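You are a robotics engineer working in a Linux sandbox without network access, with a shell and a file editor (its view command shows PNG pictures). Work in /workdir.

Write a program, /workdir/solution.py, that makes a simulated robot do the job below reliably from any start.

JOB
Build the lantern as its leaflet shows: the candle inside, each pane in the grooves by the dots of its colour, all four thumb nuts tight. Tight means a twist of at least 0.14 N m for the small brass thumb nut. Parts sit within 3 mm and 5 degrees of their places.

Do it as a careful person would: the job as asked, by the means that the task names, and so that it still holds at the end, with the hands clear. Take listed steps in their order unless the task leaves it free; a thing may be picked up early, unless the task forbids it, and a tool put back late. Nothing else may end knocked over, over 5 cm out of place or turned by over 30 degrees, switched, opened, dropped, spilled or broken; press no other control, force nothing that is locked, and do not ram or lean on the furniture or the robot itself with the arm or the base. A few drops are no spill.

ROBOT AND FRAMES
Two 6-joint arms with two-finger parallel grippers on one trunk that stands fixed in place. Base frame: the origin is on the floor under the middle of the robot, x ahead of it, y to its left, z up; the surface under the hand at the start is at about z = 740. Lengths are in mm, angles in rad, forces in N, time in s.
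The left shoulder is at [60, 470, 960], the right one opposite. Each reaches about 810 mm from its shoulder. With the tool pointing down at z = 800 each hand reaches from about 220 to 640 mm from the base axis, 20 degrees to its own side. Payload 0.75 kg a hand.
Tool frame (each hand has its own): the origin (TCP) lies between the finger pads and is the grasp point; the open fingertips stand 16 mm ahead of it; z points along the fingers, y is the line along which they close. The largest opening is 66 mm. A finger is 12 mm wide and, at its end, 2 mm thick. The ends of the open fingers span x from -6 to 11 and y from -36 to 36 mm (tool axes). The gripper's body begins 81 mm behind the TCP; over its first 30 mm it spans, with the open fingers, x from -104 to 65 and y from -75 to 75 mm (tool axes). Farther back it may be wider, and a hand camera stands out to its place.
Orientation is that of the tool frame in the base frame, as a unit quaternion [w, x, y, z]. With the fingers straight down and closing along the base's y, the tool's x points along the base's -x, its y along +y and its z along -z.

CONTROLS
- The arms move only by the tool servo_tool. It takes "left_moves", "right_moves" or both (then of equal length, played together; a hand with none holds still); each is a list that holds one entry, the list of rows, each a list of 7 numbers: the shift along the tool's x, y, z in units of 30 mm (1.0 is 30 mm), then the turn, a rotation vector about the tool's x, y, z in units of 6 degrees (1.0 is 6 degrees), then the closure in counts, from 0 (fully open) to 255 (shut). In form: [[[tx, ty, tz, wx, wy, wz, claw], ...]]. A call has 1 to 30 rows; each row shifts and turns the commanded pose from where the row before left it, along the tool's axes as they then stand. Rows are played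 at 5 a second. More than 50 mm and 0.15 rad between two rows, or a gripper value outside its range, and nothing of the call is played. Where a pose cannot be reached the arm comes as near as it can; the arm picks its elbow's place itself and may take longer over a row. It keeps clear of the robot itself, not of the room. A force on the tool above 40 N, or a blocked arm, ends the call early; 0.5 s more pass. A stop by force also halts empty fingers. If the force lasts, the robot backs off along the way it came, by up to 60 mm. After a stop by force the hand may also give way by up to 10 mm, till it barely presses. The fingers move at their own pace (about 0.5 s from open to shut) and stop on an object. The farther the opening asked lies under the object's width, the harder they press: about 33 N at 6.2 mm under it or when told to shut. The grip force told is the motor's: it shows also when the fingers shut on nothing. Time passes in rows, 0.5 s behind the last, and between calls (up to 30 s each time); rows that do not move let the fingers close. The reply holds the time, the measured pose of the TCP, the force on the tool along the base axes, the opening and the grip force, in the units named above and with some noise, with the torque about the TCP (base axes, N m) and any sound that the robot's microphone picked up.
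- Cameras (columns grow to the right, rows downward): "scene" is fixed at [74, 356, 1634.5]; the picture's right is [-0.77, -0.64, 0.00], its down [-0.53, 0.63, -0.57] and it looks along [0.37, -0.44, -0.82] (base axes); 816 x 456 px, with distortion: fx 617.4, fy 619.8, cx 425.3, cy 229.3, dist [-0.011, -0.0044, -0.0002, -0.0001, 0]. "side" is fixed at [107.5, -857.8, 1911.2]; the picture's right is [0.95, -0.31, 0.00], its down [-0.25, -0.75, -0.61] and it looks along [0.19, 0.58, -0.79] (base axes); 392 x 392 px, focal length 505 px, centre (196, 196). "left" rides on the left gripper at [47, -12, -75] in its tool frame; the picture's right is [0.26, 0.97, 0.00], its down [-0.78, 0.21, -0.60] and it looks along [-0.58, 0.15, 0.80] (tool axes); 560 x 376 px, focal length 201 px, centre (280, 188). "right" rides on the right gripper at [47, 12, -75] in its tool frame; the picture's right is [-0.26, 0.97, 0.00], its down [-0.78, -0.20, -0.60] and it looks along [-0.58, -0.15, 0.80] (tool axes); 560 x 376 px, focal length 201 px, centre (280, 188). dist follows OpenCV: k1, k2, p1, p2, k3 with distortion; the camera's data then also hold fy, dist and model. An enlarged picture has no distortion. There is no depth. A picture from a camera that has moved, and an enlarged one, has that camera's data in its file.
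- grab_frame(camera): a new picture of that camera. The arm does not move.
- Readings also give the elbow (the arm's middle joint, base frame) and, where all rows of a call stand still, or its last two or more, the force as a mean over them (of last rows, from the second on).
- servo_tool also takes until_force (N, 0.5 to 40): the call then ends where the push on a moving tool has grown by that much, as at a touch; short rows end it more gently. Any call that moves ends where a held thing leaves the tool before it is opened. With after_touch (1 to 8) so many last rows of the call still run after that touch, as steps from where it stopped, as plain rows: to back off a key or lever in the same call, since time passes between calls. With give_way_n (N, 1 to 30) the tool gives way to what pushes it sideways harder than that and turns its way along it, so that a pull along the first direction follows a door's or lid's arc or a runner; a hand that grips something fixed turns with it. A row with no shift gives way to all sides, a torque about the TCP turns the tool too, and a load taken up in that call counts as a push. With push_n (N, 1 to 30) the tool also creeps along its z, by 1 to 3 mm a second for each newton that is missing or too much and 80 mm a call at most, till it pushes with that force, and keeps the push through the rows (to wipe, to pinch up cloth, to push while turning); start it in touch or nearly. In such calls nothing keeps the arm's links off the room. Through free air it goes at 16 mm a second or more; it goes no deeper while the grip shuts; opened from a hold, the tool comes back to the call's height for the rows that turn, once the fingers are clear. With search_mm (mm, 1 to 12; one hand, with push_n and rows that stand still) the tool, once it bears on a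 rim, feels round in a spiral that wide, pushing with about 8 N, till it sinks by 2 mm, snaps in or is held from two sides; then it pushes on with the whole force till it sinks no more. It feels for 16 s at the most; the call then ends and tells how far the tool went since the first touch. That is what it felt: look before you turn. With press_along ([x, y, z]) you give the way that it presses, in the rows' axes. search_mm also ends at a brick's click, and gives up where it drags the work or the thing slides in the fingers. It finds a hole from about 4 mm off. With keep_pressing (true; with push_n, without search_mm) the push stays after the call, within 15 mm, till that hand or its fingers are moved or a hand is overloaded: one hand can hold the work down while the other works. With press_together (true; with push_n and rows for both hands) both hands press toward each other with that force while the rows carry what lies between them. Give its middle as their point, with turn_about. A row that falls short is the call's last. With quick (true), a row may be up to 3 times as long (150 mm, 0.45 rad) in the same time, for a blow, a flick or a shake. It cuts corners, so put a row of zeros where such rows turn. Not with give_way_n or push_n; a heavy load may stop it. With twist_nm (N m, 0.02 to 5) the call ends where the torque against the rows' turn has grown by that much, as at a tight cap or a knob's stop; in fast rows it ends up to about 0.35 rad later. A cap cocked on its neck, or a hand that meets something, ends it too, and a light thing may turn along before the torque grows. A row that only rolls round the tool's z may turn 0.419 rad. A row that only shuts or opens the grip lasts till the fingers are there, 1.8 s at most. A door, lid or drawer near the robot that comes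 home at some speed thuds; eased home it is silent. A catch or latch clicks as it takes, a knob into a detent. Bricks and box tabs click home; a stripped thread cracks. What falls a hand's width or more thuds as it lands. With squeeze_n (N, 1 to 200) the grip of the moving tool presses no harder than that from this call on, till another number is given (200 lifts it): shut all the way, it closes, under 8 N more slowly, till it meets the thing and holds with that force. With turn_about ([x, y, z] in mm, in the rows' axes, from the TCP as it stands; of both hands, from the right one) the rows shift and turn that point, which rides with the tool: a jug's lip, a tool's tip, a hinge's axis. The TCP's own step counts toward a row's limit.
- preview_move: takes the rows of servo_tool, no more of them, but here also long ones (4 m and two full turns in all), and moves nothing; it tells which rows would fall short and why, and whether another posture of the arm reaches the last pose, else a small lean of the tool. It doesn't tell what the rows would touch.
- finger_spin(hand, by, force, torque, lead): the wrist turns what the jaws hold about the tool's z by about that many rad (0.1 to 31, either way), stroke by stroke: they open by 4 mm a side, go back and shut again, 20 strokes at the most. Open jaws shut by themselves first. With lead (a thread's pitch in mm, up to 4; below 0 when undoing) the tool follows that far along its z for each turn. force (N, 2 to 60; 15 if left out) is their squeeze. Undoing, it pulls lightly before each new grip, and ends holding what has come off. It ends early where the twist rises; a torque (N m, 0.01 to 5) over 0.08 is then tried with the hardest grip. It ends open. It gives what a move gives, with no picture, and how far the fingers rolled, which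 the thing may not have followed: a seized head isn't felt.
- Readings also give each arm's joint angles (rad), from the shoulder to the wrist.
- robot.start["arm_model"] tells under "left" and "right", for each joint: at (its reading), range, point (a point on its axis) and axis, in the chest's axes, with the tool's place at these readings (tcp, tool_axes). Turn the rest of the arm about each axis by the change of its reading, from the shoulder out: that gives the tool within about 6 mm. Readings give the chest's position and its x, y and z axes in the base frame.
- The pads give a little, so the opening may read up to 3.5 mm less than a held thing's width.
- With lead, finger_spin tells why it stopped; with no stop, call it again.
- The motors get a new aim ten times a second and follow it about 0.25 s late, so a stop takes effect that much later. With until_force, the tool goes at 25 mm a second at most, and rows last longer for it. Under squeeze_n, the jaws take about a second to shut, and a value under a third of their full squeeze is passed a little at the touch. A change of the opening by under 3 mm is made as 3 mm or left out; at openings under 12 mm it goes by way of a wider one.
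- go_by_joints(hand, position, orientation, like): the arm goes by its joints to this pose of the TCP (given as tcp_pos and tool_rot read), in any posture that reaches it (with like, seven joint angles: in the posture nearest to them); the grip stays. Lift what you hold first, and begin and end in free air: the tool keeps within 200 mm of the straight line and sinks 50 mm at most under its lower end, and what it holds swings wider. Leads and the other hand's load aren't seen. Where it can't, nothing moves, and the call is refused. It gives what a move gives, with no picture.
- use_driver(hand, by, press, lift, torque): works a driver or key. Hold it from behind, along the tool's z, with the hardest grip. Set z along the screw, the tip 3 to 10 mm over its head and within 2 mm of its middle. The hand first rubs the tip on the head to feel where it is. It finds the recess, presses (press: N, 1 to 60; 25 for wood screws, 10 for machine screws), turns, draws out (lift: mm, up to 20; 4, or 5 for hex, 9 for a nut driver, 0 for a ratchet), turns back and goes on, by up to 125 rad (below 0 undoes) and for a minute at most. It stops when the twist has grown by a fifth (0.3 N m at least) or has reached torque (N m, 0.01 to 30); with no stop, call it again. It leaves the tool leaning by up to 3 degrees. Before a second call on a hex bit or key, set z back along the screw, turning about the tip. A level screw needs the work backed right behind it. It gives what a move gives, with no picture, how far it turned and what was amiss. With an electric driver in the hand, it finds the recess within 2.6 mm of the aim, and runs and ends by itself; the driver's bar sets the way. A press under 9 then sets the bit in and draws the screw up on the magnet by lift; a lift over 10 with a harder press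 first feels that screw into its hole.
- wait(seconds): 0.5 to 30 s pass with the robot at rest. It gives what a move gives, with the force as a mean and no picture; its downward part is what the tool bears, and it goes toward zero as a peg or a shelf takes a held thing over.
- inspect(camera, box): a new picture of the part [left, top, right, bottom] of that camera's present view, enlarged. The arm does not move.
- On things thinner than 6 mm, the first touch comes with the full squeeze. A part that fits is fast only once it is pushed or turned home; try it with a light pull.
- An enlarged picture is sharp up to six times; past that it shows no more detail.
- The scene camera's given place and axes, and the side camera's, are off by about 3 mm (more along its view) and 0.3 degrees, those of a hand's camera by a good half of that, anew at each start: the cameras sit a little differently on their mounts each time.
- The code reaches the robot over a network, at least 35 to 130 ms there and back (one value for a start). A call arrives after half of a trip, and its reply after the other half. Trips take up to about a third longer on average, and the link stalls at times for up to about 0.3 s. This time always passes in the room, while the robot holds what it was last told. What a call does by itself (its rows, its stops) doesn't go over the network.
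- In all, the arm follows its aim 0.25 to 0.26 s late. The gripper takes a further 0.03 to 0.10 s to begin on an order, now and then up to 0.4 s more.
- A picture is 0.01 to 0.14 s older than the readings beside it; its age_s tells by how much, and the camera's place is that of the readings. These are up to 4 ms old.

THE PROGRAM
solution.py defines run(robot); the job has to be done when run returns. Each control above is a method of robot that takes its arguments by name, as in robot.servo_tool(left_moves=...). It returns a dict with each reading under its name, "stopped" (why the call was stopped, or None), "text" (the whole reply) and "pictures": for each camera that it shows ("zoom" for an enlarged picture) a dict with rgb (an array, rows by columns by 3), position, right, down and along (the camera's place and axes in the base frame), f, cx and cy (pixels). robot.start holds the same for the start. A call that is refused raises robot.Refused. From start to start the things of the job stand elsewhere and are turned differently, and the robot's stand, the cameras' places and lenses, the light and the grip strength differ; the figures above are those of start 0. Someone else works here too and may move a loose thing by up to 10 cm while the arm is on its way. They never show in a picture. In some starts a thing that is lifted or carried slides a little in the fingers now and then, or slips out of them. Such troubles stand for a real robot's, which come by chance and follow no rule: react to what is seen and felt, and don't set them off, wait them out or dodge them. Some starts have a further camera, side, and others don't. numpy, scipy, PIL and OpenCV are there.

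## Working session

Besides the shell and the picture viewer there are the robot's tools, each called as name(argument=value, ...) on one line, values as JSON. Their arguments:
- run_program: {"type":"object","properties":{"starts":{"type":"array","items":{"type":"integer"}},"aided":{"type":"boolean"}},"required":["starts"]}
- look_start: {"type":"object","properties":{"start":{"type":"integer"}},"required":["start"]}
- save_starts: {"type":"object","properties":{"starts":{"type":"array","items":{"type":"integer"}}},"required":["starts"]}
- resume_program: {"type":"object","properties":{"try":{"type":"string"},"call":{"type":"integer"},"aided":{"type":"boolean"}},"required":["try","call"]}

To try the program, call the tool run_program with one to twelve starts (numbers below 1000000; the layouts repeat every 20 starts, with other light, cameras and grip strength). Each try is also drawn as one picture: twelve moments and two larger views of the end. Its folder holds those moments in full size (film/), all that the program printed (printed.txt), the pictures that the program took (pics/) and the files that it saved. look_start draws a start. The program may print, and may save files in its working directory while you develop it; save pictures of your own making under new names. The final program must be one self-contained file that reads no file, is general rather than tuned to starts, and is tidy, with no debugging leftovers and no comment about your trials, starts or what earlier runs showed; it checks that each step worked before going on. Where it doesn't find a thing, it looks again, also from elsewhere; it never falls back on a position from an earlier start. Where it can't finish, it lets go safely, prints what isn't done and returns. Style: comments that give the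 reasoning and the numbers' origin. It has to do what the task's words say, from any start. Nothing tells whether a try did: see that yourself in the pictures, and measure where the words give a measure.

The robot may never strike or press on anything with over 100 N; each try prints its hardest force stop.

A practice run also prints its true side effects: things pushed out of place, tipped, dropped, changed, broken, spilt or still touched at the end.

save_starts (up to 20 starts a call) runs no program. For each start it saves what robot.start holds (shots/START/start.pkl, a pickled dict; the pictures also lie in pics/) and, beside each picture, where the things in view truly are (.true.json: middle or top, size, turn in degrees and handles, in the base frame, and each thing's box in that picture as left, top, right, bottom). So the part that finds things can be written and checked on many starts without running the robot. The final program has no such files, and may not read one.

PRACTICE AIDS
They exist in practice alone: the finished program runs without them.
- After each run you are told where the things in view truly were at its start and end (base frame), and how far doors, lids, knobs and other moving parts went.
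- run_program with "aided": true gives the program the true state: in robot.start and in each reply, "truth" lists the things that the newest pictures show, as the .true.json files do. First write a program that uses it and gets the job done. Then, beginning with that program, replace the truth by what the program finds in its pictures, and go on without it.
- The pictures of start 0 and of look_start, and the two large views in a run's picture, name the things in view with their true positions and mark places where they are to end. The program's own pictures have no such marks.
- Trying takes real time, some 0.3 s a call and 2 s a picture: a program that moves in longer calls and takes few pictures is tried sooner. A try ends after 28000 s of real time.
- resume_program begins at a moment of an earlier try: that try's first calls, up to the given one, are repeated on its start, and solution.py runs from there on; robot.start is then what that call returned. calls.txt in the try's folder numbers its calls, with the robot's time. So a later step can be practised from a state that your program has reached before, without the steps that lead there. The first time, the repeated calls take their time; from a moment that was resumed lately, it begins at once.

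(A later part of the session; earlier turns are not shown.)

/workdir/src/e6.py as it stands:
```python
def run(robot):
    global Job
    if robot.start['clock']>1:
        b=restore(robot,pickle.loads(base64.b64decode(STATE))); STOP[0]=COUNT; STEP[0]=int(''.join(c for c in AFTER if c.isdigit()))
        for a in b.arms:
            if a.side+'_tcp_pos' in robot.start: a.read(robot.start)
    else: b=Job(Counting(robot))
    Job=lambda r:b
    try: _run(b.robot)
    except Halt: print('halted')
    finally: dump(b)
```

```bash
cd /workdir && for d in runs/046_*; do echo "== $d"; ls $d | tr '\n' ' '; echo; grep -iE "held thing left|force|side effect|drop|slip|slid" $d/note.txt | cut -c1-400 | head -8; done
```

```text
== runs/046_start200
calls.txt film film.png pics printed.txt solution.py 
== runs/046_start201
calls.txt film film.png pics printed.txt solution.py 
== runs/046_start202
calls.txt film film.png pics printed.txt solution.py 
== runs/046_start203
calls.txt film film.png pics printed.txt solution.py 
== runs/046_start205
calls.txt film film.png pics printed.txt solution.py 
== runs/046_start206
calls.txt film film.png pics printed.txt solution.py 
== runs/046_start207
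calls.txt film film.png pics printed.txt solution.py 
== runs/046_start209
calls.txt film film.png pics printed.txt solution.py 
== runs/046_start224
calls.txt film film.png pics printed.txt solution.py 
== runs/046_start228
calls.txt film film.png pics printed.txt solution.py 
== runs/046_start233
calls.txt film film.png pics printed.txt solution.py 
== runs/046_start235
calls.txt film film.png pics printed.txt solution.py grep: runs/046_start200/note.txt: No such file or directory
grep: runs/046_start201/note.txt: No such file or directory
grep: runs/046_start202/note.txt: No such file or directory
grep: runs/046_start203/note.txt: No such file or directory
grep: runs/046_start205/note.txt: No such file or directory
grep: runs/046_start206/note.txt: No such file or directory
grep: runs/046_start207/note.txt: No such file or directory
grep: runs/046_start209/note.txt: No such file or directory
grep: runs/046_start224/note.txt: No such file or directory
grep: runs/046_start228/note.txt: No such file or directory
grep: runs/046_start233/note.txt: No such file or directory
grep: runs/046_start235/note.txt: No such file or directory
```

```bash
cd /workdir && grep -nE "^def |^class " solution.py | sed -n 1,200p; grep -n "settled to an estimated" solution.py
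```

```text
31:class Trouble(Exception):
35:def turn(vector):
39:def turn_vector(matrix):
43:def about_z(angle):
47:def frame(position=(0, 0, 0), axes=None):
55:def upright(x, y, z, yaw=0.0):
59:def inverse(pose):
63:def apply(pose, points):
67:def nudged(pose, step):
72:def raised(pose, height):
76:def yaw_of(pose):
80:def norm(vectors):
84:def unit(vectors):
88:def bearing(vector):
92:def wrapped(angle, period=2 * np.pi):
96:def angle_about(axis, a, b):
101:def tool_axes(heading, tilt=0.0):
106:def between(a, b, share):
111:def corners(low, high):
115:def circle(radius, z=0.0, count=48):
120:def turned_shape(*rings):
125:class Solid:
151:def gap_between(a, pose_a, b, pose_b):
175:def four_ways(points):
180:def border_dots():
202:def post_marks():
209:def block(x, y, bottom, top, at=(0, 0, 0)):
214:def drum(radius, bottom, top):
219:class Kind:
245:def pane_kind(colour):
298:def fallen_nut(quarters, **changes):
325:def fingers_at(tool, opening):
333:def camera_pose(picture):
338:class View:
393:def colour_map(rgb, colour):
416:def spot(kind, view, middle, half, yaws=None, count=1):
447:def draw_dots(dots, half, scale):
457:def peak_shift(a, b, c):
462:def match_dots(view, pose, dots, chosen, search):
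484:def fit_dots(view, guess, dots, level=False):
502:def fit_dots_near(view, guess, dots):
512:def outline(view, pose, kind, others, count=160):
534:def edge_maps(view):
549:def direction_of(normals):
553:def fit_outline(view, pose, kind, spread, pivot=None, others=()):
599:def identify_nut(view, guess, others):
633:class Arm:
943:def is_smooth(path):
947:def eased(rows):
958:def settle_on_rows(view, pose):
987:def sight_base(view, guess, search=0):
1002:def sighting_miss(arm, q, seen, base):
1008:def calibrate(arms, sightings, base):
1028:def calibration_poses(arm, base, count):
1081:class Thing:
1095:def distances(points, obstacles):
1100:def clearance(parts, obstacles):
1110:def gripper_at(tool, opening):
1114:def solids_at(kind, pose):
1118:def lowest(parts):
1122:class Bench:
1368:def backed(tool, distance):
1372:def hover_distance(kind):
1378:def holds(kind, tilts, at=None):
1391:def grips(arm, kind, pose, ways, obstacles, bend=1):
1415:def can_grip(*arguments):
1419:def towed(pose, rod, step):
1429:class Planner(Bench):
1640:def centred(held, kind):
1648:def is_gripped(arm, kind):
1653:def check_grip(arm):
1658:class Hands(Planner):
2148:def square_places(point):
2152:class Job(Hands):
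2427:def run(robot):
2337:        print(f"A nut was twisted with {torque:.2f} N m, and has settled to an estimated {tightness:.2f} N m.")
```

```bash
cd /workdir && wc -l runs/046_start228/calls.txt && tail -n 40 runs/046_start228/calls.txt | cut -c1-260; find . -name note.txt | head -5; grep -c "held thing left" runs/046_*/calls.txt
```

```text
1872 runs/046_start228/calls.txt
1833 3002.4 s servo_tool
1834 3005.0 s servo_tool
1835 3007.6 s servo_tool
1836 3010.1 s servo_tool
1837 3012.7 s servo_tool
1838 3015.2 s servo_tool
1839 3016.2 s servo_tool
1840 3017.2 s servo_tool
1841 3017.2 s inspect
1842 3018.5 s servo_tool
1843 3019.7 s servo_tool
1844 3022.2 s servo_tool
1845 3024.8 s servo_tool
1846 3027.4 s servo_tool
1847 3029.9 s servo_tool
1848 3032.5 s servo_tool
1849 3035.1 s servo_tool
1850 3037.6 s servo_tool
1851 3040.2 s servo_tool
1852 3041.3 s servo_tool
1853 3042.3 s servo_tool
1854 3042.3 s inspect
1855 3043.7 s servo_tool
1856 3044.7 s servo_tool
1857 3045.6 s servo_tool
1858 3046.8 s servo_tool
1859 3049.3 s servo_tool
1860 3051.9 s servo_tool
1861 3054.5 s servo_tool
1862 3057.0 s servo_tool
1863 3059.6 s servo_tool
1864 3062.1 s servo_tool
1865 3064.9 s servo_tool
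1866 3067.5 s servo_tool
1867 3068.6 s servo_tool
1868 3070.0 s servo_tool
1869 3070.8 s go_by_joints
1870 3071.8 s wait
1871 3078.5 s servo_tool
1872 3079.6 s servo_tool
./runs/018_start31/note.txt
./runs/031_start52/note.txt
./runs/036_start61/note.txt
./runs/045_start117/note.txt
./runs/027_start58/note.txt
runs/046_start200/calls.txt:0
runs/046_start201/calls.txt:0
runs/046_start202/calls.txt:0
runs/046_start203/calls.txt:0
runs/046_start205/calls.txt:0
runs/046_start206/calls.txt:0
runs/046_start207/calls.txt:0
runs/046_start209/calls.txt:0
runs/046_start224/calls.txt:0
runs/046_start228/calls.txt:0
runs/046_start233/calls.txt:0
runs/046_start235/calls.txt:0
```

```bash
cd /workdir && sed -n 2148,2435p solution.py
```

```text
def square_places(point):
    return [(upright(*point, k * np.pi / 2), 0) for k in range(4)]


class Job(Hands):
    first_stand = None      # where the base stood at the start
    within_reach = False

    # --- getting ready ---

    def find_base(self):
        """Look along the table with either hand till a closer look confirms the base's dots: (arm, pose)."""
        for x, out in ((330, 120), (260, 250), (380, 330)):
            for arm in (self.right, self.left):
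                arm.swing_to(arm.angles_for(frame((x, arm.sign * out, 1030), tool_axes(0, 0.25)), 1))
                middle = np.array([x + 110, arm.sign * (out - 110), BASE_TOP])
                view = arm.look(middle + corners((-130, -260, 0), (130, 260, 0)), 1.0)
                guess = spot(BASE, view, middle, 240)[0][1]
                pose = sight_base(arm.look(apply(guess, RODS * 1.4), 1.4), guess, 20)
                if pose is not None:
                    return arm, pose
                arm.swing_to(arm.angles_for(self.rest_pose(arm), 1))
        raise Trouble("the lantern's base wasn't found")

    def calibrate(self):
        """Find the base, and each arm's errors from views of it."""
        for arm in self.arms:
            arm.errors = np.zeros(18)
            arm.go_by_joints(arm.angles_for(self.rest_pose(arm), 1))
        first, pose = self.find_base()
        sightings = [(first, first.q, inverse(first.pose @ first.mount) @ pose)]
        base, misfit = upright(*pose[:2, 3], BASE_TOP, yaw_of(pose)), 0
        for arm in (first, self.other(first)):
            seen, poses = 0, calibration_poses(arm, base, 7)
            for q in poses:
                arm.swing_to(q)
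                view = arm.look(apply(base, RODS * 1.4), 1.15 if seen > 1 else 1.6)
                pose = sight_base(view, base) if seen > 1 else None
                pose = sight_base(view, base, 50) if pose is None else pose
                if pose is not None:
                    seen += 1
                    sightings.append((arm, view.q, inverse(view.camera) @ pose))
                    base, misfit = calibrate(self.arms, sightings, base)
                elif len(poses) < 11:
                    poses.append(q)
            arm.swing_to(arm.angles_for(self.rest_pose(arm), 1))
            if seen < 5 or misfit > 3:
                raise Trouble(f"the {arm.side} hand's views of the base are too few or don't agree")
        self.things, self.first_stand = [Thing(BASE, base)], base
        return misfit

    def clear_way(self, things, stand, swept):
        """Carry off those of the small parts that the base would run into, or shut in on its new stand."""
        def carries_on(due):
            for thing in due:
                yield thing, self.plan_ferry(thing, stand, swept, spares=SPARES)
            # Else by way of a spot where the left hand, or the right one from straight above, gets at it.
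            for taker, thing in itertools.product(self.takers[::-2], due):
                if not self.can_take(taker, thing.kind, thing.pose, self.obstacles([thing])):
                    yield thing, self.plan_ferry(thing, takers=[taker])

        for _ in range(12):
            due = [thing for thing in things if clearance(solids_at(thing.kind, thing.pose), swept) < 12
                   or self.handiness(thing, stand) == 3]
            if not due:
                break
            # Those with the fewest ways to be carried get the first choice of a spot.
            due.sort(key=lambda thing: len(self.carries(thing)))
            self.ferry(*next((option for option in carries_on(due) if option[1]), (due[0], None)))
        else:
            raise Trouble("the base's way can't be cleared")
        for thing in things:
            if self.handiness(thing, stand, 18) == 3:
                if plan := self.plan_ferry(thing, stand, swept, spares=SPARES[:2]):
                    self.ferry(thing, plan)

    def draw_base_near(self):
        """Slide the base to where the right hand reaches all of it, after clearing its way."""
        for _ in range(6):
            stuck = [thing for thing in self.small_things() if not self.carries(thing)]
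            stand, pulls = self.base.pose, []
            if self.farthest_rod(stand) > WORK_REACH or any(self.handiness(t, stand) == 3 for t in stuck):
                pulls = self.plan_tow(stuck)
            if pulls:
                stand = pulls[-1][1][-1]
            elif self.farthest_rod(stand) > WORK_REACH:
                break
            swept = [(BASE.solids[0], pose) for _, poses in pulls for pose in poses[:1:-3]]
            self.clear_way([thing for thing in self.small_things() if thing not in stuck], stand, swept)
            if not pulls:
                self.within_reach = True
                return
            self.tow(*pulls[0])
        raise Trouble("the base couldn't be drawn within reach")

    # --- the leaflet's steps; each goes on from a part that is in the hand already ---

    def take_small(self, kind):
        """Get a nut or the candle into the right hand, fingers straight down."""
        if not self.right.thing:
            # Those that the lantern may yet shut in go first, then the handiest.
            thing = min((t for t in self.small_things() if t.kind == kind), key=lambda t: (
                self.handiness(t) == 3, self.handiness(t, self.base.pose, 25) < 3, self.handiness(t)))
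            while thing.kind.fallen:
                self.turn_over(thing)
            while failing := self.handiness(thing):
                self.ferry(thing, self.plan_ferry(thing, takers=self.takers[:failing]))
            self.take(self.right, thing, holds(kind, [0]))
        return self.right.thing

    def free_rod(self, kind):
        """The farthest rod that has no part of this kind yet."""
        free = [rod for rod in RODS if all(norm((thing.place - apply(self.base.pose, rod))[:2]) > 20
                                           for thing in self.all_of(kind) if thing.fitted)]
        return max(free, key=lambda rod: norm(apply(self.base.pose, rod) - self.right.shoulder))

    def set_candle(self, kind):
        self.take_small(kind)
        # The gripper passes between the rods only square to them.
        self.set_in(self.right, square_places(-UP * POCKET), POCKET, self.look_at_base,
                    across=0.9, lean_deg=1.5, yaw_deg=3)

    def set_post(self, kind):
        arm = self.right
        if not arm.thing:
            post = min((p for p in self.all_of(kind) if not p.fitted), key=lambda p: norm(p.place - arm.shoulder))
            self.take(arm, post, holds(kind, (0, 0.12, 0.25)))
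        self.set_in(arm, square_places(self.free_rod(kind) - UP * POCKET), ROD_TOP - 1 - BASE_TOP + POCKET,
                    self.look_at_base, across=0.9, lean_deg=0.8, yaw_deg=1.5)

    def set_pane(self, kind):
        arm, pane = self.right, self.all_of(kind)[0]
        if pane.held is None:
            # By the edge nearest the robot, with the fingers almost level and the wrist bent up.
            by_side = holds(kind, (1.2, 1.36, 1.05, 0.92, 0.84), PANE_SIDE)
            if can_grip(self.left, kind, pane.pose, by_side, self.obstacles([pane]), -1):
                self.take(self.left, pane, by_side, -1)
            else:
                self.take(arm, pane, holds(kind, (0, 0.3, 0.5, 0.65), (-15, kind.hold[0])))
        # Tilted by over 15 degrees, the right hand would look past the base and meet a post, so it grips anew.
        if arm.thing and pane.held[2, 2] > -np.cos(np.radians(15)):
            self.hand_over(pane, arm)
        if not arm.thing:
            self.hand_over(pane, self.left)
        # With the camera outside the lantern, the held pane hides few of the base's dots.
        side = upright(0, 0, 0, SIDE_COLOURS.index(kind.name.split()[0]) * np.pi / 2)
        outside = np.sign((inverse(pane.held) @ arm.mount)[1, 3])
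        places = [(side @ upright(47, 0, 0, -outside * yaw), cost) for yaw, cost in ((np.pi / 2, 0), (-np.pi / 2, 3))]
        self.set_in(arm, places, POST_TOP - BASE_TOP, self.look_at_base, across=0.7, lean_deg=0.8, yaw_deg=0.8)

    def set_roof(self, kind):
        arm = self.right
        if not arm.thing:
            self.visit_base(arm)
            self.take(arm, self.roof, holds(kind, [0]))
        # The held roof hides the lantern, so the calibrated arm goes by the last view of it.
        self.set_in(arm, square_places(UP * (ROOF_TOP - BASE_TOP)), ROD_TOP - 1 - POST_TOP,
                    lambda arm: self.base.pose, across=0.7, lean_deg=0.7, yaw_deg=0.6)

    def start_nut(self):
        arm, rod = self.right, self.free_rod(NUT)
        nut = self.take_small(NUT)
        # The camera is over the roof then, beside the knob.
        places = [(upright(*rod[:2], ROOF_TOP - BASE_TOP, bearing(rod) + yaw), 0) for yaw in (1.2, -1.2)]
        place, _ = self.enter(arm, places, ROD_TOP - ROOF_TOP, self.look_at_roof, NUT_START,
                              across=0.6, lean_deg=1.0, yaw_deg=9)
        arm.relax()
        nut.pose, nut.held, nut.fitted, arm.thing = raised(self.base.pose @ place, NUT_START), None, True, None
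        return nut

    def return_to_nut(self, nut):
        arm = self.right
        arm.set_fingers(NUT.width + 12)
        self.travel(arm, frame((*nut.place[:2], ROOF_TOP + 55), tool_axes(bearing(nut.place - arm.shoulder))))
        if not self.look_at_nut(arm, nut):
            self.lose(nut, nut.place)
            raise Trouble("a nut has left its rod")

    def set_nut(self, kind):
        arm = self.right
        if not arm.thing:
            self.visit_base(arm)
        nut = next((nut for nut in self.all_of(kind) if nut.fitted and not nut.done), None)
        if nut:
            self.return_to_nut(nut)
        else:
            nut = self.start_nut()
        self.run_down(arm, nut)
        torque, tightness = self.tighten(arm, nut)
        print(f"A nut was twisted with {torque:.2f} N m, and has settled to an estimated {tightness:.2f} N m.")
        if tightness < TIGHT:
            raise Trouble("a nut isn't tight")
        nut.done = True
        self.let_go(arm, kind)

    # --- the whole ---

    def unfinished(self):
        return [kind for kind in LEAFLET_ORDER if sum(thing.done for thing in self.all_of(kind)) < kind.count]

    def advance(self):
        """Do the next thing that is to be done."""
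        if not self.things:
            self.calibrate()
        elif self.missing():
            self.survey(self.first_stand[:3, 3])
            self.table = self.table or self.find_table()
        elif strays := [thing for thing in self.small_things() if thing.place[2] > TABLE + 3 and thing.held is None]:
            self.ferry(strays[0], self.plan_ferry(strays[0]))      # off the base or the roof
        elif not self.within_reach:
            self.draw_base_near()
        else:
            kind = self.unfinished()[0]
            {CANDLE: self.set_candle, POST: self.set_post, ROOF: self.set_roof, NUT: self.set_nut}.get(
                kind, self.set_pane)(kind)

    def free_hands(self):
        """Find out what the hands still hold, and lift them clear of the work."""
        reply = self.robot.wait(seconds=0.5)
        for arm in self.arms:
            arm.read(reply)
            thing = arm.thing
            if thing and arm.width < 0.3 * thing.kind.width:
                arm.thing = None
                if self.other(arm).thing is not thing:
                    self.lose(thing, arm.pose[:3, 3])
            if not arm.thing and not arm.opening:
                arm.set_fingers(arm.width + 2 * FINGER_ROOM)
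        if clearance(*(self.hand_at(arm, arm.pose) for arm in self.arms)) < 15:
            self.rise(self.right, 60)           # in a hand-over the right hand is on top
        for arm in (self.right, self.left):
            if lowest(self.hand_at(arm, arm.pose)) < ROD_TOP + 20 or not arm.aim_known:
                self.rise(arm, 40)

    def recover(self, setbacks):
        """Get back to a known state. A held part is gripped anew; a post or the roof only when it has failed twice."""
        self.free_hands()
        if not self.things or not self.table:
            return
        for arm in self.arms:
            kind = arm.thing and arm.thing.kind
            if kind in (NUT, CANDLE) or kind in (POST, ROOF) and setbacks % 2 == 0:
                self.set_aside(arm)
        pane = self.right.thing
        if pane and pane.kind in PANES.values() and setbacks % 2:
            self.hand_over(pane, self.right)
        if not self.missing() and not (self.right.thing and self.right.thing.kind is ROOF):
            try:
                self.visit_base(self.right)
            except Trouble:
                self.search_base(self.right)
        # A base that has been moved may be out of reach again, and a part that has may be in the way.
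        self.within_reach &= any(post.fitted for post in self.all_of(POST)) or bool(self.right.thing)

    def build(self):
        """Advance till all is done, or seven tries in a row have brought no further part into the lantern."""
        setbacks, shaken, done = 0, False, 0
        while self.unfinished() and setbacks < 7:
            try:
                if shaken:
                    self.recover(setbacks)
                shaken = False
                self.advance()
            except Exception as trouble:    # a refused call or a fit that breaks down is met like any other trouble
                print("Trouble:", trouble)
                setbacks, shaken = setbacks + 1, True
            if sum(thing.done for thing in self.things) > done:
                setbacks, done = 0, done + 1

    def withdraw(self):
        """End with both hands empty and clear."""
        self.free_hands()
        for arm in self.arms:
            if arm.thing and not self.set_aside(arm):
                raise Trouble(f"there is no free spot for the {arm.thing.kind.name}")
        for arm in self.arms:
            self.park(arm)


def run(robot):
    job = Job(robot)
    job.build()
    try:
        job.withdraw()
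    except Exception as trouble:
        print("Trouble:", trouble)
    left_over = ", ".join(kind.name for kind in job.unfinished())
    print(f"Not done: {left_over}." if left_over else "The lantern is built.")
```

```bash
cd /workdir; cat build.sh; cat chk.py; ls src
```

```text
#!/bin/bash
# build.sh [dev files...]
cd /workdir; cat $(ls src/p*.py | LC_ALL=C sort -t_ -k1,1) "$@" > solution.py
python3 -m py_compile solution.py
import numpy as np
# x y yaw: base | 4 posts | red yellow blue green | candle | roof | 4 nuts   (true end poses as reported)
D={200:"367 -95 134 301 -94 -46 366 -161 -138 368 -28 -133 433 -96 -139 401 -61 -46 334 -61 44 333 -127 135 399 -128 44 368 -94 0 366 -94 -46 433 -96 0 368 -28 0 300 -94 0 366 -161 0",
201:"349 -100 80 295 -138 -9 387 -154 -102 311 -45 -101 404 -62 -98 396 -108 -100 358 -54 -10 303 -92 80 342 -146 171 350 -100 0 349 -100 -100 295 -138 0 403 -61 0 387 -154 0 311 -45 0",
202:"351 -100 85 300 -143 -94 308 -50 -92 394 -151 173 402 -57 -92 399 -104 -95 355 -54 -5 304 -97 85 347 -147 176 352 -100 0 351 -100 -5 308 -50 0 395 -151 0 301 -144 0 402 -57 0",
203:"349 -108 -75 316 -165 -73 292 -74 -168 407 -141 -165 383 -50 -164 304 -120 105 361 -153 -165 396 -96 -75 338 -63 15 350 -109 0 349 -108 -75 292 -75 0 316 -165 0 383 -50 0 407 -141 0",
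205:"402 -142 -8 443 -195 -8 455 -102 -97 362 -89 85 350 -182 -7 396 -188 172 448 -148 -98 408 -95 -7 356 -136 82 402 -142 0 402 -142 -8 455 -102 0 362 -90 0 443 -195 0 350 -183 0",
206:"354 -114 17 323 -173 -75 295 -83 -162 413 -145 -163 385 -56 -161 368 -159 17 400 -100 -73 340 -70 17 309 -128 107 355 -115 0 354 -114 107 385 -56 0 323 -173 0 295 -83 0 413 -146 0",
207:"408 -162 -88 363 -211 -90 361 -116 -178 457 -208 -179 455 -114 -177 362 -164 91 410 -209 -178 456 -162 -89 408 -116 1 409 -163 0 408 -162 -89 360 -116 0 454 -114 0 457 -208 0 363 -210 0",
209:"378 -99 -48 375 -165 -48 312 -96 -138 445 -102 -138 382 -33 -135 344 -131 133 409 -134 42 414 -68 -47 347 -65 42 378 -100 0 378 -100 42 381 -33 0 445 -102 0 312 -96 0 375 -166 0",
224:"375 -114 -100 321 -152 -10 413 -168 170 337 -59 -100 429 -76 -98 329 -106 80 367 -160 171 421 -122 -101 383 -68 -10 375 -114 0 375 -114 -100 320 -152 0 413 -169 0 337 -60 0 429 -76 0",
228:"389 -153 -98 336 -192 -99 349 -99 -98 428 -206 171 442 -113 173 343 -145 81 382 -198 172 435 -159 -99 396 -106 -9 389 -152 0 388 -153 -99 335 -192 0 428 -206 0 349 -99 0 442 -113 0",
233:"374 -117 99 334 -170 -82 320 -77 -170 427 -156 -174 413 -64 -168 420 -109 -82 366 -71 8 327 -123 98 380 -163 -171 373 -116 0 374 -117 -82 320 -78 0 413 -64 0 334 -171 0 427 -157 0",
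235:"288 -75 87 239 -119 -91 332 -125 175 243 -26 -93 338 -31 -90 335 -78 -94 290 -29 -3 241 -72 87 285 -122 177 288 -75 0 288 -75 -3 338 -31 0 244 -26 0 333 -125 0 239 -120 0"}
for s,t in D.items():
    a=np.array(t.split(),float).reshape(-1,3); b=a[0]; y=np.radians(b[2]); p=(a[1:,:2]-b[:2])@np.array([[np.cos(y),-np.sin(y)],[np.sin(y),np.cos(y)]])
    want=np.vstack([np.sign(p[:4])*47,[(0,-47),(47,0),(0,47),(-47,0)],[(0,0),(0,0)],np.sign(p[10:])*47])
    d=(a[1:,2]-b[2]+45)%90-45
    print(s,'worst mm %.1f'%np.linalg.norm(p-want,axis=1).max(),'worst deg %.0f'%abs(np.r_[d[:8],d[9]]).max(),'corners',len({tuple(w) for w in want[:4]}),len({tuple(w) for w in want[10:]}))
dev.py
e1.py
e10.py
e11.py
e12.py
e13.py
e14.py
e2.py
e3.py
e4.py
e5.py
e6.py
e7.py
e8.py
e9.py
p1_geometry.py
p1b_kit.py
p2_view.py
p3_arm.py
p4_calibrate.py
p5_bench.py
p6_plan.py
p7_hands.py
p8_job.py
state.py
v0.py
x0.py
```

```bash
cd /workdir && sed -n '/def look_at_nut/,/^def square_places/p' solution.py; grep -nE "^TIGHT|^SEAT|^NUT_|^FREE" solution.py
```

```text
    def look_at_nut(self, arm, nut):
        """Measure a nut on its rod; tells whether it is there. The lantern walks a little with each stroke."""
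        view = arm.look(apply(nut.pose, NUT.shape), 2.2)
        # Its dark side hardly shows against the roof, so a poor fit is tried again, narrower and wider.
        pose, share = nut.pose, 0
        for spread in ((2, 2, 0.7), (0.8, 0.8, 0.5), (4, 4, 3)):
            if share < 0.55:
                pose, share = max((pose, share), fit_outline(view, nut.pose, NUT, (*spread, 0, 0, 0)),
                                  key=lambda fit: fit[1])
        if share > 0.47:
            self.note_base(frame((pose[:3, 3] - nut.place) * FLAT) @ self.base.pose)
            nut.pose[2, 3] = max(pose[2, 3], ROOF_TOP)
        return share > 0.47

    def grip_nut_anew(self, arm, nut):
        """Let go of a nut on its rod, turn the wrist back, and take it again in the middle of the pads."""
        arm.set_fingers(NUT.width + 12)
        arm.roll(-WRIST_TURN - arm.aim[5])
        if not self.look_at_nut(arm, nut):
            raise Trouble("the nut doesn't show on its rod")
        # The fingertips stay 3 mm over the roof, so that they don't rub and the knurled rim ends up between the pads.
        goal = frame((*nut.place[:2], ROOF_TOP + 19), tool_axes(bearing(arm.pose[:3, 1]) - np.pi / 2))
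        if nut.place[2] > ROOF_TOP + NUT_START + 3:
            nut.fitted = False
            self.close_on(arm, nut, raised(goal, nut.place[2] - ROOF_TOP))
            raise Trouble("the nut hasn't taken its thread")
        if norm(goal[:3, 3] - arm.pose[:3, 3]) > 8:
            arm.move(raised(goal, 2), 50)
        if norm(goal[:3, 3] - arm.pose[:3, 3]) > 2:
            arm.trim(goal, across=0.8, height=1.0, lean_deg=1.5, yaw_deg=9)
        arm.relax(sinking=True)
        arm.set_fingers(0)
        if not is_gripped(arm, NUT):
            raise Trouble("the fingers missed the nut on its rod")

    def twist(self, arm):
        """Turn on for 20 s, so slowly that the pads only just slip on a seated nut; tells the mean torque."""
        readings = []
        for _ in range(8):
            arm.roll(0.075, row=0.0076)
            readings.append(arm.wrist_torque())
        return np.mean(readings[1:]) - WRIST_FRICTION

    def run_down(self, arm, nut):
        """Screw a nut down to the roof in strokes of the wrist.

        The stop is set well under the torque at which the pads slip, as they would roll off the nut.
        """
        stiff = False
        for _ in range(18):
            self.grip_nut_anew(arm, nut)
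            if stiff and nut.place[2] < ROOF_TOP + 1.5:
                if self.twist(arm) > SEATED:
                    return
                self.grip_nut_anew(arm, nut)
            before = arm.q[5]
            stiff = arm.roll(WRIST_TURN - arm.aim[5], twist_nm=0.05)
            if not is_gripped(arm, NUT):
                raise Trouble("the fingers have rolled off the nut")
            nut.pose[2, 3] = max(nut.place[2] - PITCH * (arm.q[5] - before) / (2 * np.pi), ROOF_TOP)
        raise Trouble("a nut doesn't come to its seat")

    def twist_with_roof_down(self, arm, nut):
        """Help weak fingers: a nut turns farther while their tips press the roof down, here with about 12 N."""
        self.grip_nut_anew(arm, nut)
        arm.follow([arm.q + self.shoulder_step(arm, depth) for depth in (4, 9, 14, 14)], learn=False)
        self.twist(arm)
        arm.relax()

    def tighten(self, arm, nut):
        """Twist a seated nut with fresh grips till it is tight with a quarter to spare.

        The pads slip at 0.1 to 0.24 N m, by the grip's strength. While they do, the nut goes on settling,
        by about 7 % of that torque in 20 s. Tells the torque that was read, and the tightness that this makes.
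        """
        torques = []
        for count in range(1, 15):
            if count == 3:
                self.twist_with_roof_down(arm, nut)
            self.grip_nut_anew(arm, nut)
            torques.append(self.twist(arm))
            torque = np.mean(torques)
            tightness = torque * (1 + 0.07 * count)
            if count > 1 and (tightness > 1.25 * TIGHT or torque < SEATED):
                break
        return torque, tightness
# ----------------------------------------------------------------------------
# The job
# ----------------------------------------------------------------------------

LEAFLET_ORDER = [CANDLE, POST, PANES["green"], PANES["blue"], PANES["yellow"], PANES["red"], ROOF, NUT]
SPARES = (35, 20, 10, 0)    # room to leave round the lantern, which walks by up to 20 mm under the work


def square_places(point):
170:NUT_START = 4.0         # a nut meets its thread this far over the roof, six turns from its seat
172:TIGHT = 0.14            # N m, from the job
304:NUT_ON_SIDE = fallen_nut(1, period=2 * np.pi, marks=None)
305:NUT_ON_DOME = fallen_nut(2, marks=np.array([(point, np.cross(UP, point), UP) for point in circle(3.6, 16)]))
1637:SEATED = 0.06           # N m: a running nut takes about 0.02, and the weakest grip slips at 0.1
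```

```bash
cd /workdir && cat src/dev.py; ls runs/045_start110; cat res.sh; grep -n "" src/e9.py | head -60
```

```text
# ---- dev only ----
import pickle, time, traceback
np.set_printoptions(precision=2, suppress=True, linewidth=220)
LOG=[]; TAG=['']; NOTE=open('note.txt','w'); ROB=[None]; CALLS=[0]
def note(*a): print(f'[{CALLS[0]}|{len(LOG)-1}]',*a,file=NOTE,flush=True)
_look=Arm.look
def look_logged(self,*a,**k):
    v=_look(self,*a,**k); d=dict(v.__dict__); d['rgb']=cv2.imencode('.png',d['rgb'])[1]
    LOG.append(dict(tag=TAG[0],view=d,mount=self.mount,clock=self.reply['clock'],call=CALLS[0])); return v
Arm.look=look_logged
_spot,_fo,_fd=spot,fit_outline,fit_dots
def spot(kind,view,middle,half,*a,**k):
    r=_spot(kind,view,middle,half,*a,**k)
    if r[0][0]>.1: LOG[-1].setdefault('spots',[]).append((kind.name,half,r))
    return r
def fit_outline(view,pose,kind,spread,pivot=None,others=()):
    r=_fo(view,pose,kind,spread,pivot,others); LOG[-1].setdefault('fits',[]).append((kind.name,pose,spread,pivot,r)); return r
def fit_dots(view,pose,dots,*a,**k):
    r=_fd(view,pose,dots,*a,**k); LOG[-1].setdefault('dots',[]).append((len(dots),pose,r)); return r
class Counting:
    def __init__(s,r): s.r=r; s.start=r.start; s.Refused=r.Refused; s.truth={}
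    def __getattr__(s,n):
        f=getattr(s.r,n)
        def g(**k):
            CALLS[0]+=1; r=f(**k)
            if r.get('truth'): s.truth=r['truth']
            odd=[l for l in r['text'].split('\n') if not l.startswith(('left_','right_','chest','clock','right joints allow','left joints allow','stops so far'))]
            if odd and n not in('inspect','grab_frame'): note('!!',n,odd)
            return r
        return g
def dump(b,**k):
    pickle.dump(dict(log=LOG,errors={a.side:a.errors for a in b.arms},things=[(t.kind.name,t.pose) for t in b.things],**k),open('log.pkl','wb'))
def rel(P): return np.r_[P[:3,3],np.degrees(turn_vector(P))].round(1)
KN={k.name:k for k in KINDS+[BASE]}
def checkpoint(b,name):
    st=dict(call=CALLS[0],things=[(t.kind.name,t.pose,t.held,t.fitted,t.done) for t in b.things],job=dict(lost=b.lost,first_stand=b.first_stand,within_reach=b.within_reach),holders=[([k.name for k in KINDS if k.holder is h][0],p) for h,p in b.holders],
        table=b.table and (b.table[0][0].points,b.table[0][1]),arms=[dict({k:v for k,v in a.__dict__.items() if k not in('robot','reply','thing')},thing=a.thing and b.things.index(a.thing)) for a in b.arms],
        pics={s:dict(b.robot.start['pictures'][s],rgb=None) for s in('left','right')})
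    pickle.dump(st,open(f'ck_{name}.pkl','wb')); note('== checkpoint',name,'clock',max(a.reply['clock'] for a in b.arms))
def restore(robot,st):
    b=Job.__new__(Job); r=b.robot=Counting(robot); CALLS[0]=st['call']; now=r.start
    r.start=dict(now,pictures={s:dict(p,rgb=np.zeros((376,560,3),np.uint8)) for s,p in st['pics'].items()})
    b.things=[]
    for n,p,h,f,d in st['things']: t=Thing(KN[n],p); t.held,t.fitted,t.done=h,f,d; b.things.append(t)
    b.holders=[(KN[n].holder,p) for n,p in st['holders']]; b.__dict__.update(st['job'])
    b.table=st['table'] and [(Solid(corners(st['table'][0].min(0),st['table'][0].max(0))),st['table'][1])]
    b.arms=[]
    for d in st['arms']:
        a=Arm.__new__(Arm); a.__dict__.update(d); a.robot=r; a.thing=None if d['thing'] is None else b.things[d['thing']]; a.reply={'clock':0}; a.aim_known=d.get('aim_known',True); a.far_lag=d.get('far_lag',USUAL_LAG.copy()); b.arms.append(a)
    b.left,b.right=b.arms
    return b
def traced(cls,name,show):
    f=getattr(cls,name)
    def g(self,*a,**k):
        r=f(self,*a,**k); note(name,show(self,r,*a,**k)); return r
    setattr(cls,name,g)
def last_share():
    l=LOG[-1]; return [round(float(f[-1][1]),2) for f in l.get('fits',[])]+[int(d[-1][1]) for d in l.get('dots',[])][:4]
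traced(Bench,'look_again',lambda s,r,arm,t:f'{t.kind.name} {t.place[:2].round(1)} moved {r:.1f} {last_share()}')
traced(Hands,'look_at_base',lambda s,r,arm:f'{rel(r)} {last_share()}')
def upr(h): return np.degrees(np.arctan2(h[:2,2],-h[2,2])).round(1)
traced(Hands,'look_at_load',lambda s,r,arm:f'{arm.thing.kind.name} at {apply(arm.thing.held,UP*arm.thing.kind.hold[0]).round(1)} foot {arm.thing.held[:3,3].round(1)} lean {upr(arm.thing.held)} w {arm.width} {last_share()}')
_trim=Arm.trim
def trim_logged(s,goal,tip=(0,0,0),**k):
    c=CALLS[0]; f=lambda:(s.miss(goal,tip)*[1,1,1,57,57,57]).round(1); m=f(); r=_trim(s,goal,tip,**k); note('trim',m,'->',f(),CALLS[0]-c,r); return r
Arm.trim=trim_logged
traced(Hands,'height_over',lambda s,r,arm,seated:f'{r:.1f} off {rel(inverse(seated)@arm.pose@arm.thing.held)} F {arm.reply[arm.side+"_ft_force"]}')
traced(Hands,'look_at_roof',lambda s,r,arm:f'{rel(r)} {last_share()}')
traced(Hands,'twist',lambda s,r,arm:f'{r:.3f} w {arm.width} grip {arm.reply["right_grip_force"]}')
traced(Hands,'grip_nut_anew',lambda s,r,arm,nut:f'{nut.place.round(1)} in hand {apply(inverse(arm.pose),nut.place).round(1)} w {arm.width} {last_share()}')
traced(Planner,'plan_ferry',lambda s,r,t,*a,**k:r and f'{t.kind.name} {t.place[:2].round()} {r[0].side} {np.degrees(np.arccos(-r[1][2,2])):.0f} {r[2][:2,3]}')
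traced(Planner,'plan_tow',lambda s,r,*a:[(rod,rel(p[-1])[[0,1,5]]) for rod,p in r])
traced(Planner,'plan_hand_over',lambda s,r,p,g:g.side+f'{rel(r[0]@p.held)} {rel(r[1])} {rel(r[2])}')
traced(Hands,'look_at_face',lambda s,r,a:f'{a.side} {max(last_share(),default=0)} lean {upr(a.thing.held)} at {apply(inverse(a.thing.held),(0,0,0)).round(1)}')
traced(Hands,'look_at_offer',lambda s,r,a,p,g:f'{a.side} {last_share()} off {rel(inverse(s.other(a).pose@p.held)@p.pose)}')
traced(Hands,'shows_in_place',lambda s,r,arm,t,*a:f'{t.kind.name} {r} {last_share()}')
traced(Hands,'tighten',lambda s,r,*a:f'{r[0]:.3f} {r[1]:.3f}')
traced(Hands,'search_base',lambda s,r,arm:f'{rel(s.base.pose)} {last_share()}')
traced(Arm,'roll',lambda s,r,a,**k:f'{a:.2f} q {s.q[5]:.2f} T {s.wrist_torque():.3f} {bool(r)}')
traced(Job,'calibrate',lambda s,r:f'{r:.2f} {np.degrees(s.left.errors[:6]).round(1)} {np.degrees(s.right.errors[:6]).round(1)}')
traced(Bench,'survey',lambda s,r,*a:[(t.kind.name[:3],*t.place[:2].round().astype(int).tolist()) for t in s.things])
STEP=[0]; STOP=[99]
class Halt(BaseException): pass
def guarded(name):
    f=getattr(Job,name)
    def g(b,*a):
        STEP[0]+=1; TAG[0]=f'{STEP[0]}'+(name if name!='advance' else 'cal' if not b.things else 'survey' if b.missing() else 'tow' if not b.within_reach else b.unfinished()[0].name.split()[0])
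        try: f(b,*a)
        except Exception as e:
            note('TROUBLE',TAG[0],repr(e)[:200],' '.join(x.name for x in traceback.extract_tb(e.__traceback__) if x.name!='g')); raise
        if name=='advance':
            checkpoint(b,TAG[0]); STOP[0]-=1
            if STOP[0]<=0: raise Halt
    setattr(Job,name,g)
for n in('advance','recover','withdraw'): guarded(n)
_Job=Job; _run=run
def ty(b):
    n=[t['yaw'] for t in b.robot.truth if 'nut' in t['name'] and t['centre'][2]>800 and norm(np.array(t['centre'][:2])-b.right.pose[:2,3])<40]
    r=[t['yaw'] for t in b.robot.truth if 'roof' in t['name']]
    return round((n[0]-r[0]+180)%360-180,1) if n and r else None
traced(Hands,'grip_nut_anew',lambda s,r,arm,nut:f'YAW {ty(s)}')
_tighten=Hands.tighten
def tighten_logged(s,arm,nut):
    r=_tighten(s,arm,nut)
    if s.robot.truth: arm.look(); note('final YAW',ty(s))
    return r
Hands.tighten=tighten_logged
traced(Planner,'plan_turn',lambda s,r,n:r and f'{n.kind.fallen} {n.place[:2].round()} {r[0].side} {np.degrees(np.arccos(-r[1][2,2])):.0f} {rel(r[2])}')
traced(Bench,'confirm',lambda s,r,a,t:f'{t.kind.name} {r} fallen {t.kind.fallen} {t.place.round()} {last_share()}' if t.kind==NUT else t.kind.name)
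calls.txt
ck_10post.pkl
ck_11post.pkl
ck_12green.pkl
ck_13blue.pkl
ck_14yellow.pkl
ck_15red.pkl
ck_16roof.pkl
ck_19nut.pkl
ck_1cal.pkl
ck_20nut.pkl
ck_21nut.pkl
ck_22nut.pkl
ck_2survey.pkl
ck_5survey.pkl
ck_6tow.pkl
ck_7candle.pkl
ck_8post.pkl
ck_9post.pkl
film
film.png
log.pkl
note.txt
pics
printed.txt
solution.py
#!/bin/bash
# res.sh RUN CHECKPOINT [COUNT] : builds solution.py that resumes after the checkpoint; prints the call number
cd /workdir; python3 - "$@" <<'P'
import sys,base64,pickle
raw=open(f'runs/{sys.argv[1]}/ck_{sys.argv[2]}.pkl','rb').read()
open('src/state.py','w').write(f"import base64\nSTATE={base64.b64encode(raw)!r}\nAFTER={sys.argv[2]!r}\nCOUNT={sys.argv[3] if len(sys.argv)>3 else 99}\n"); print('call',pickle.loads(raw)['call'])
P
./build.sh src/dev.py src/state.py ${DEV:-src/e6.py}
1:def ty(b):
2:    n=[t['yaw'] for t in b.robot.truth if 'nut' in t['name'] and t['centre'][2]>800 and norm(np.array(t['centre'][:2])-b.right.pose[:2,3])<40]
3:    r=[t['yaw'] for t in b.robot.truth if 'roof' in t['name']]
4:    return round((n[0]-r[0]+180)%360-180,1) if n and r else None
5:def tq(b,arm,n=5):
6:    T=[arm.wrist_torque()]
7:    for _ in range(n): arm.read(b.robot.wait(seconds=.5)); T.append(arm.wrist_torque())
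8:    return np.mean(T)
9:def st(b,arm,tag,n=0):
10:    T=tq(b,arm,n); r=arm.reply; F=arm.pose[:3,:3].T@r['right_ft_force']
11:    note('X',tag,f"q5 {arm.q[5]:.3f} lag {1e3*(arm.aim[5]-arm.q[5]):.0f} T {T:.3f} F {F.round(0)} w {arm.width} yaw",ty(b))
12:def regrip(b,arm,nut,q6,height=18.5,dx=0,shut=True):
13:    arm.set_fingers(NUT.width+12); arm.roll(q6-arm.aim[5]); b.look_at_nut(arm,nut); arm.look()
14:    goal=frame((*nut.place[:2],ROOF_TOP+height),tool_axes(bearing(arm.pose[:3,1])-np.pi/2))@frame((dx,0,0))
15:    arm.trim(goal,across=0.6,height=0.7,lean_deg=1.5,yaw_deg=9); arm.relax()
16:    if shut: arm.set_fingers(0)
17:    st(b,arm,f'  regrip {apply(inverse(arm.pose),nut.place).round(1)}')
18:def rows(b,arm,spec,**k):
19:    mv=[[0,0,0,0,0,float(a/np.radians(6)),float(255*(1-o/66))] for a,o in spec]
20:    arm.aim=arm.aim+np.eye(6)[5]*sum(a for a,o in spec); arm.opening=spec[-1][1]
21:    if arm.read(b.robot.servo_tool(right_moves=[mv],**k))['stopped']: arm.aim=arm.q.copy()
22:def run(robot):
23:    b=restore(robot,pickle.loads(base64.b64decode(STATE))); arm=b.right
24:    for a in b.arms: a.read(robot.start)
25:    try:
26:        b.visit_base(arm); nut=b.start_nut(); total=0; b.grip_nut_anew(arm,nut)
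27:        for k in range(12):
28:            q0=arm.q[5]; stop=arm.roll(WRIST_TURN-arm.aim[5],twist_nm=0.05); total+=arm.q[5]-q0
29:            st(b,arm,f'stroke {total:.1f} {bool(stop)}')
30:            nut.pose[2,3]=max(nut.place[2]-PITCH*(arm.q[5]-q0)/6.28,ROOF_TOP)
31:            b.grip_nut_anew(arm,nut)
32:            if stop and total>30: break
33:        arm.set_fingers(NUT.width+12)
34:        for q6 in (-2.8,-1.7,-.6,.5,1.6,2.7):
35:            arm.roll(q6-arm.aim[5]); TAG[0]='round'; arm.look(apply(b.roof.pose, RODS * 1.1), 1.15); arm.look(apply(nut.pose, NUT.shape), 2.2); LOG[-1]['nut']=nut.pose.copy(); LOG[-1]['roof']=b.roof.pose.copy(); TAG[0]=''
36:        regrip(b,arm,nut,0); arm.roll(-0.8); st(b,arm,'back'); regrip(b,arm,nut,0)
37:        for k in range(18): arm.roll(0.06); st(b,arm,'ramp',1)
38:        for k in range(3):
39:            regrip(b,arm,nut,0); arm.roll(.55,row=.11); st(b,arm,'plain')
40:        for k in range(4):
41:            regrip(b,arm,nut,-2.8,shut=False); rows(b,arm,([(.2,29)]*2+[(.2,0)]*3)*5); st(b,arm,'slam5')
42:        for k in range(3):
43:            regrip(b,arm,nut,-2.8,shut=False); rows(b,arm,([(.0,40)]*3+[(.3,0)]*4)*4); st(b,arm,'wide4')
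44:        for k in range(2):
45:            regrip(b,arm,nut,-2.8); rows(b,arm,[(.04,0)]*30); st(b,arm,'slow30')
46:    finally: dump(b)
```

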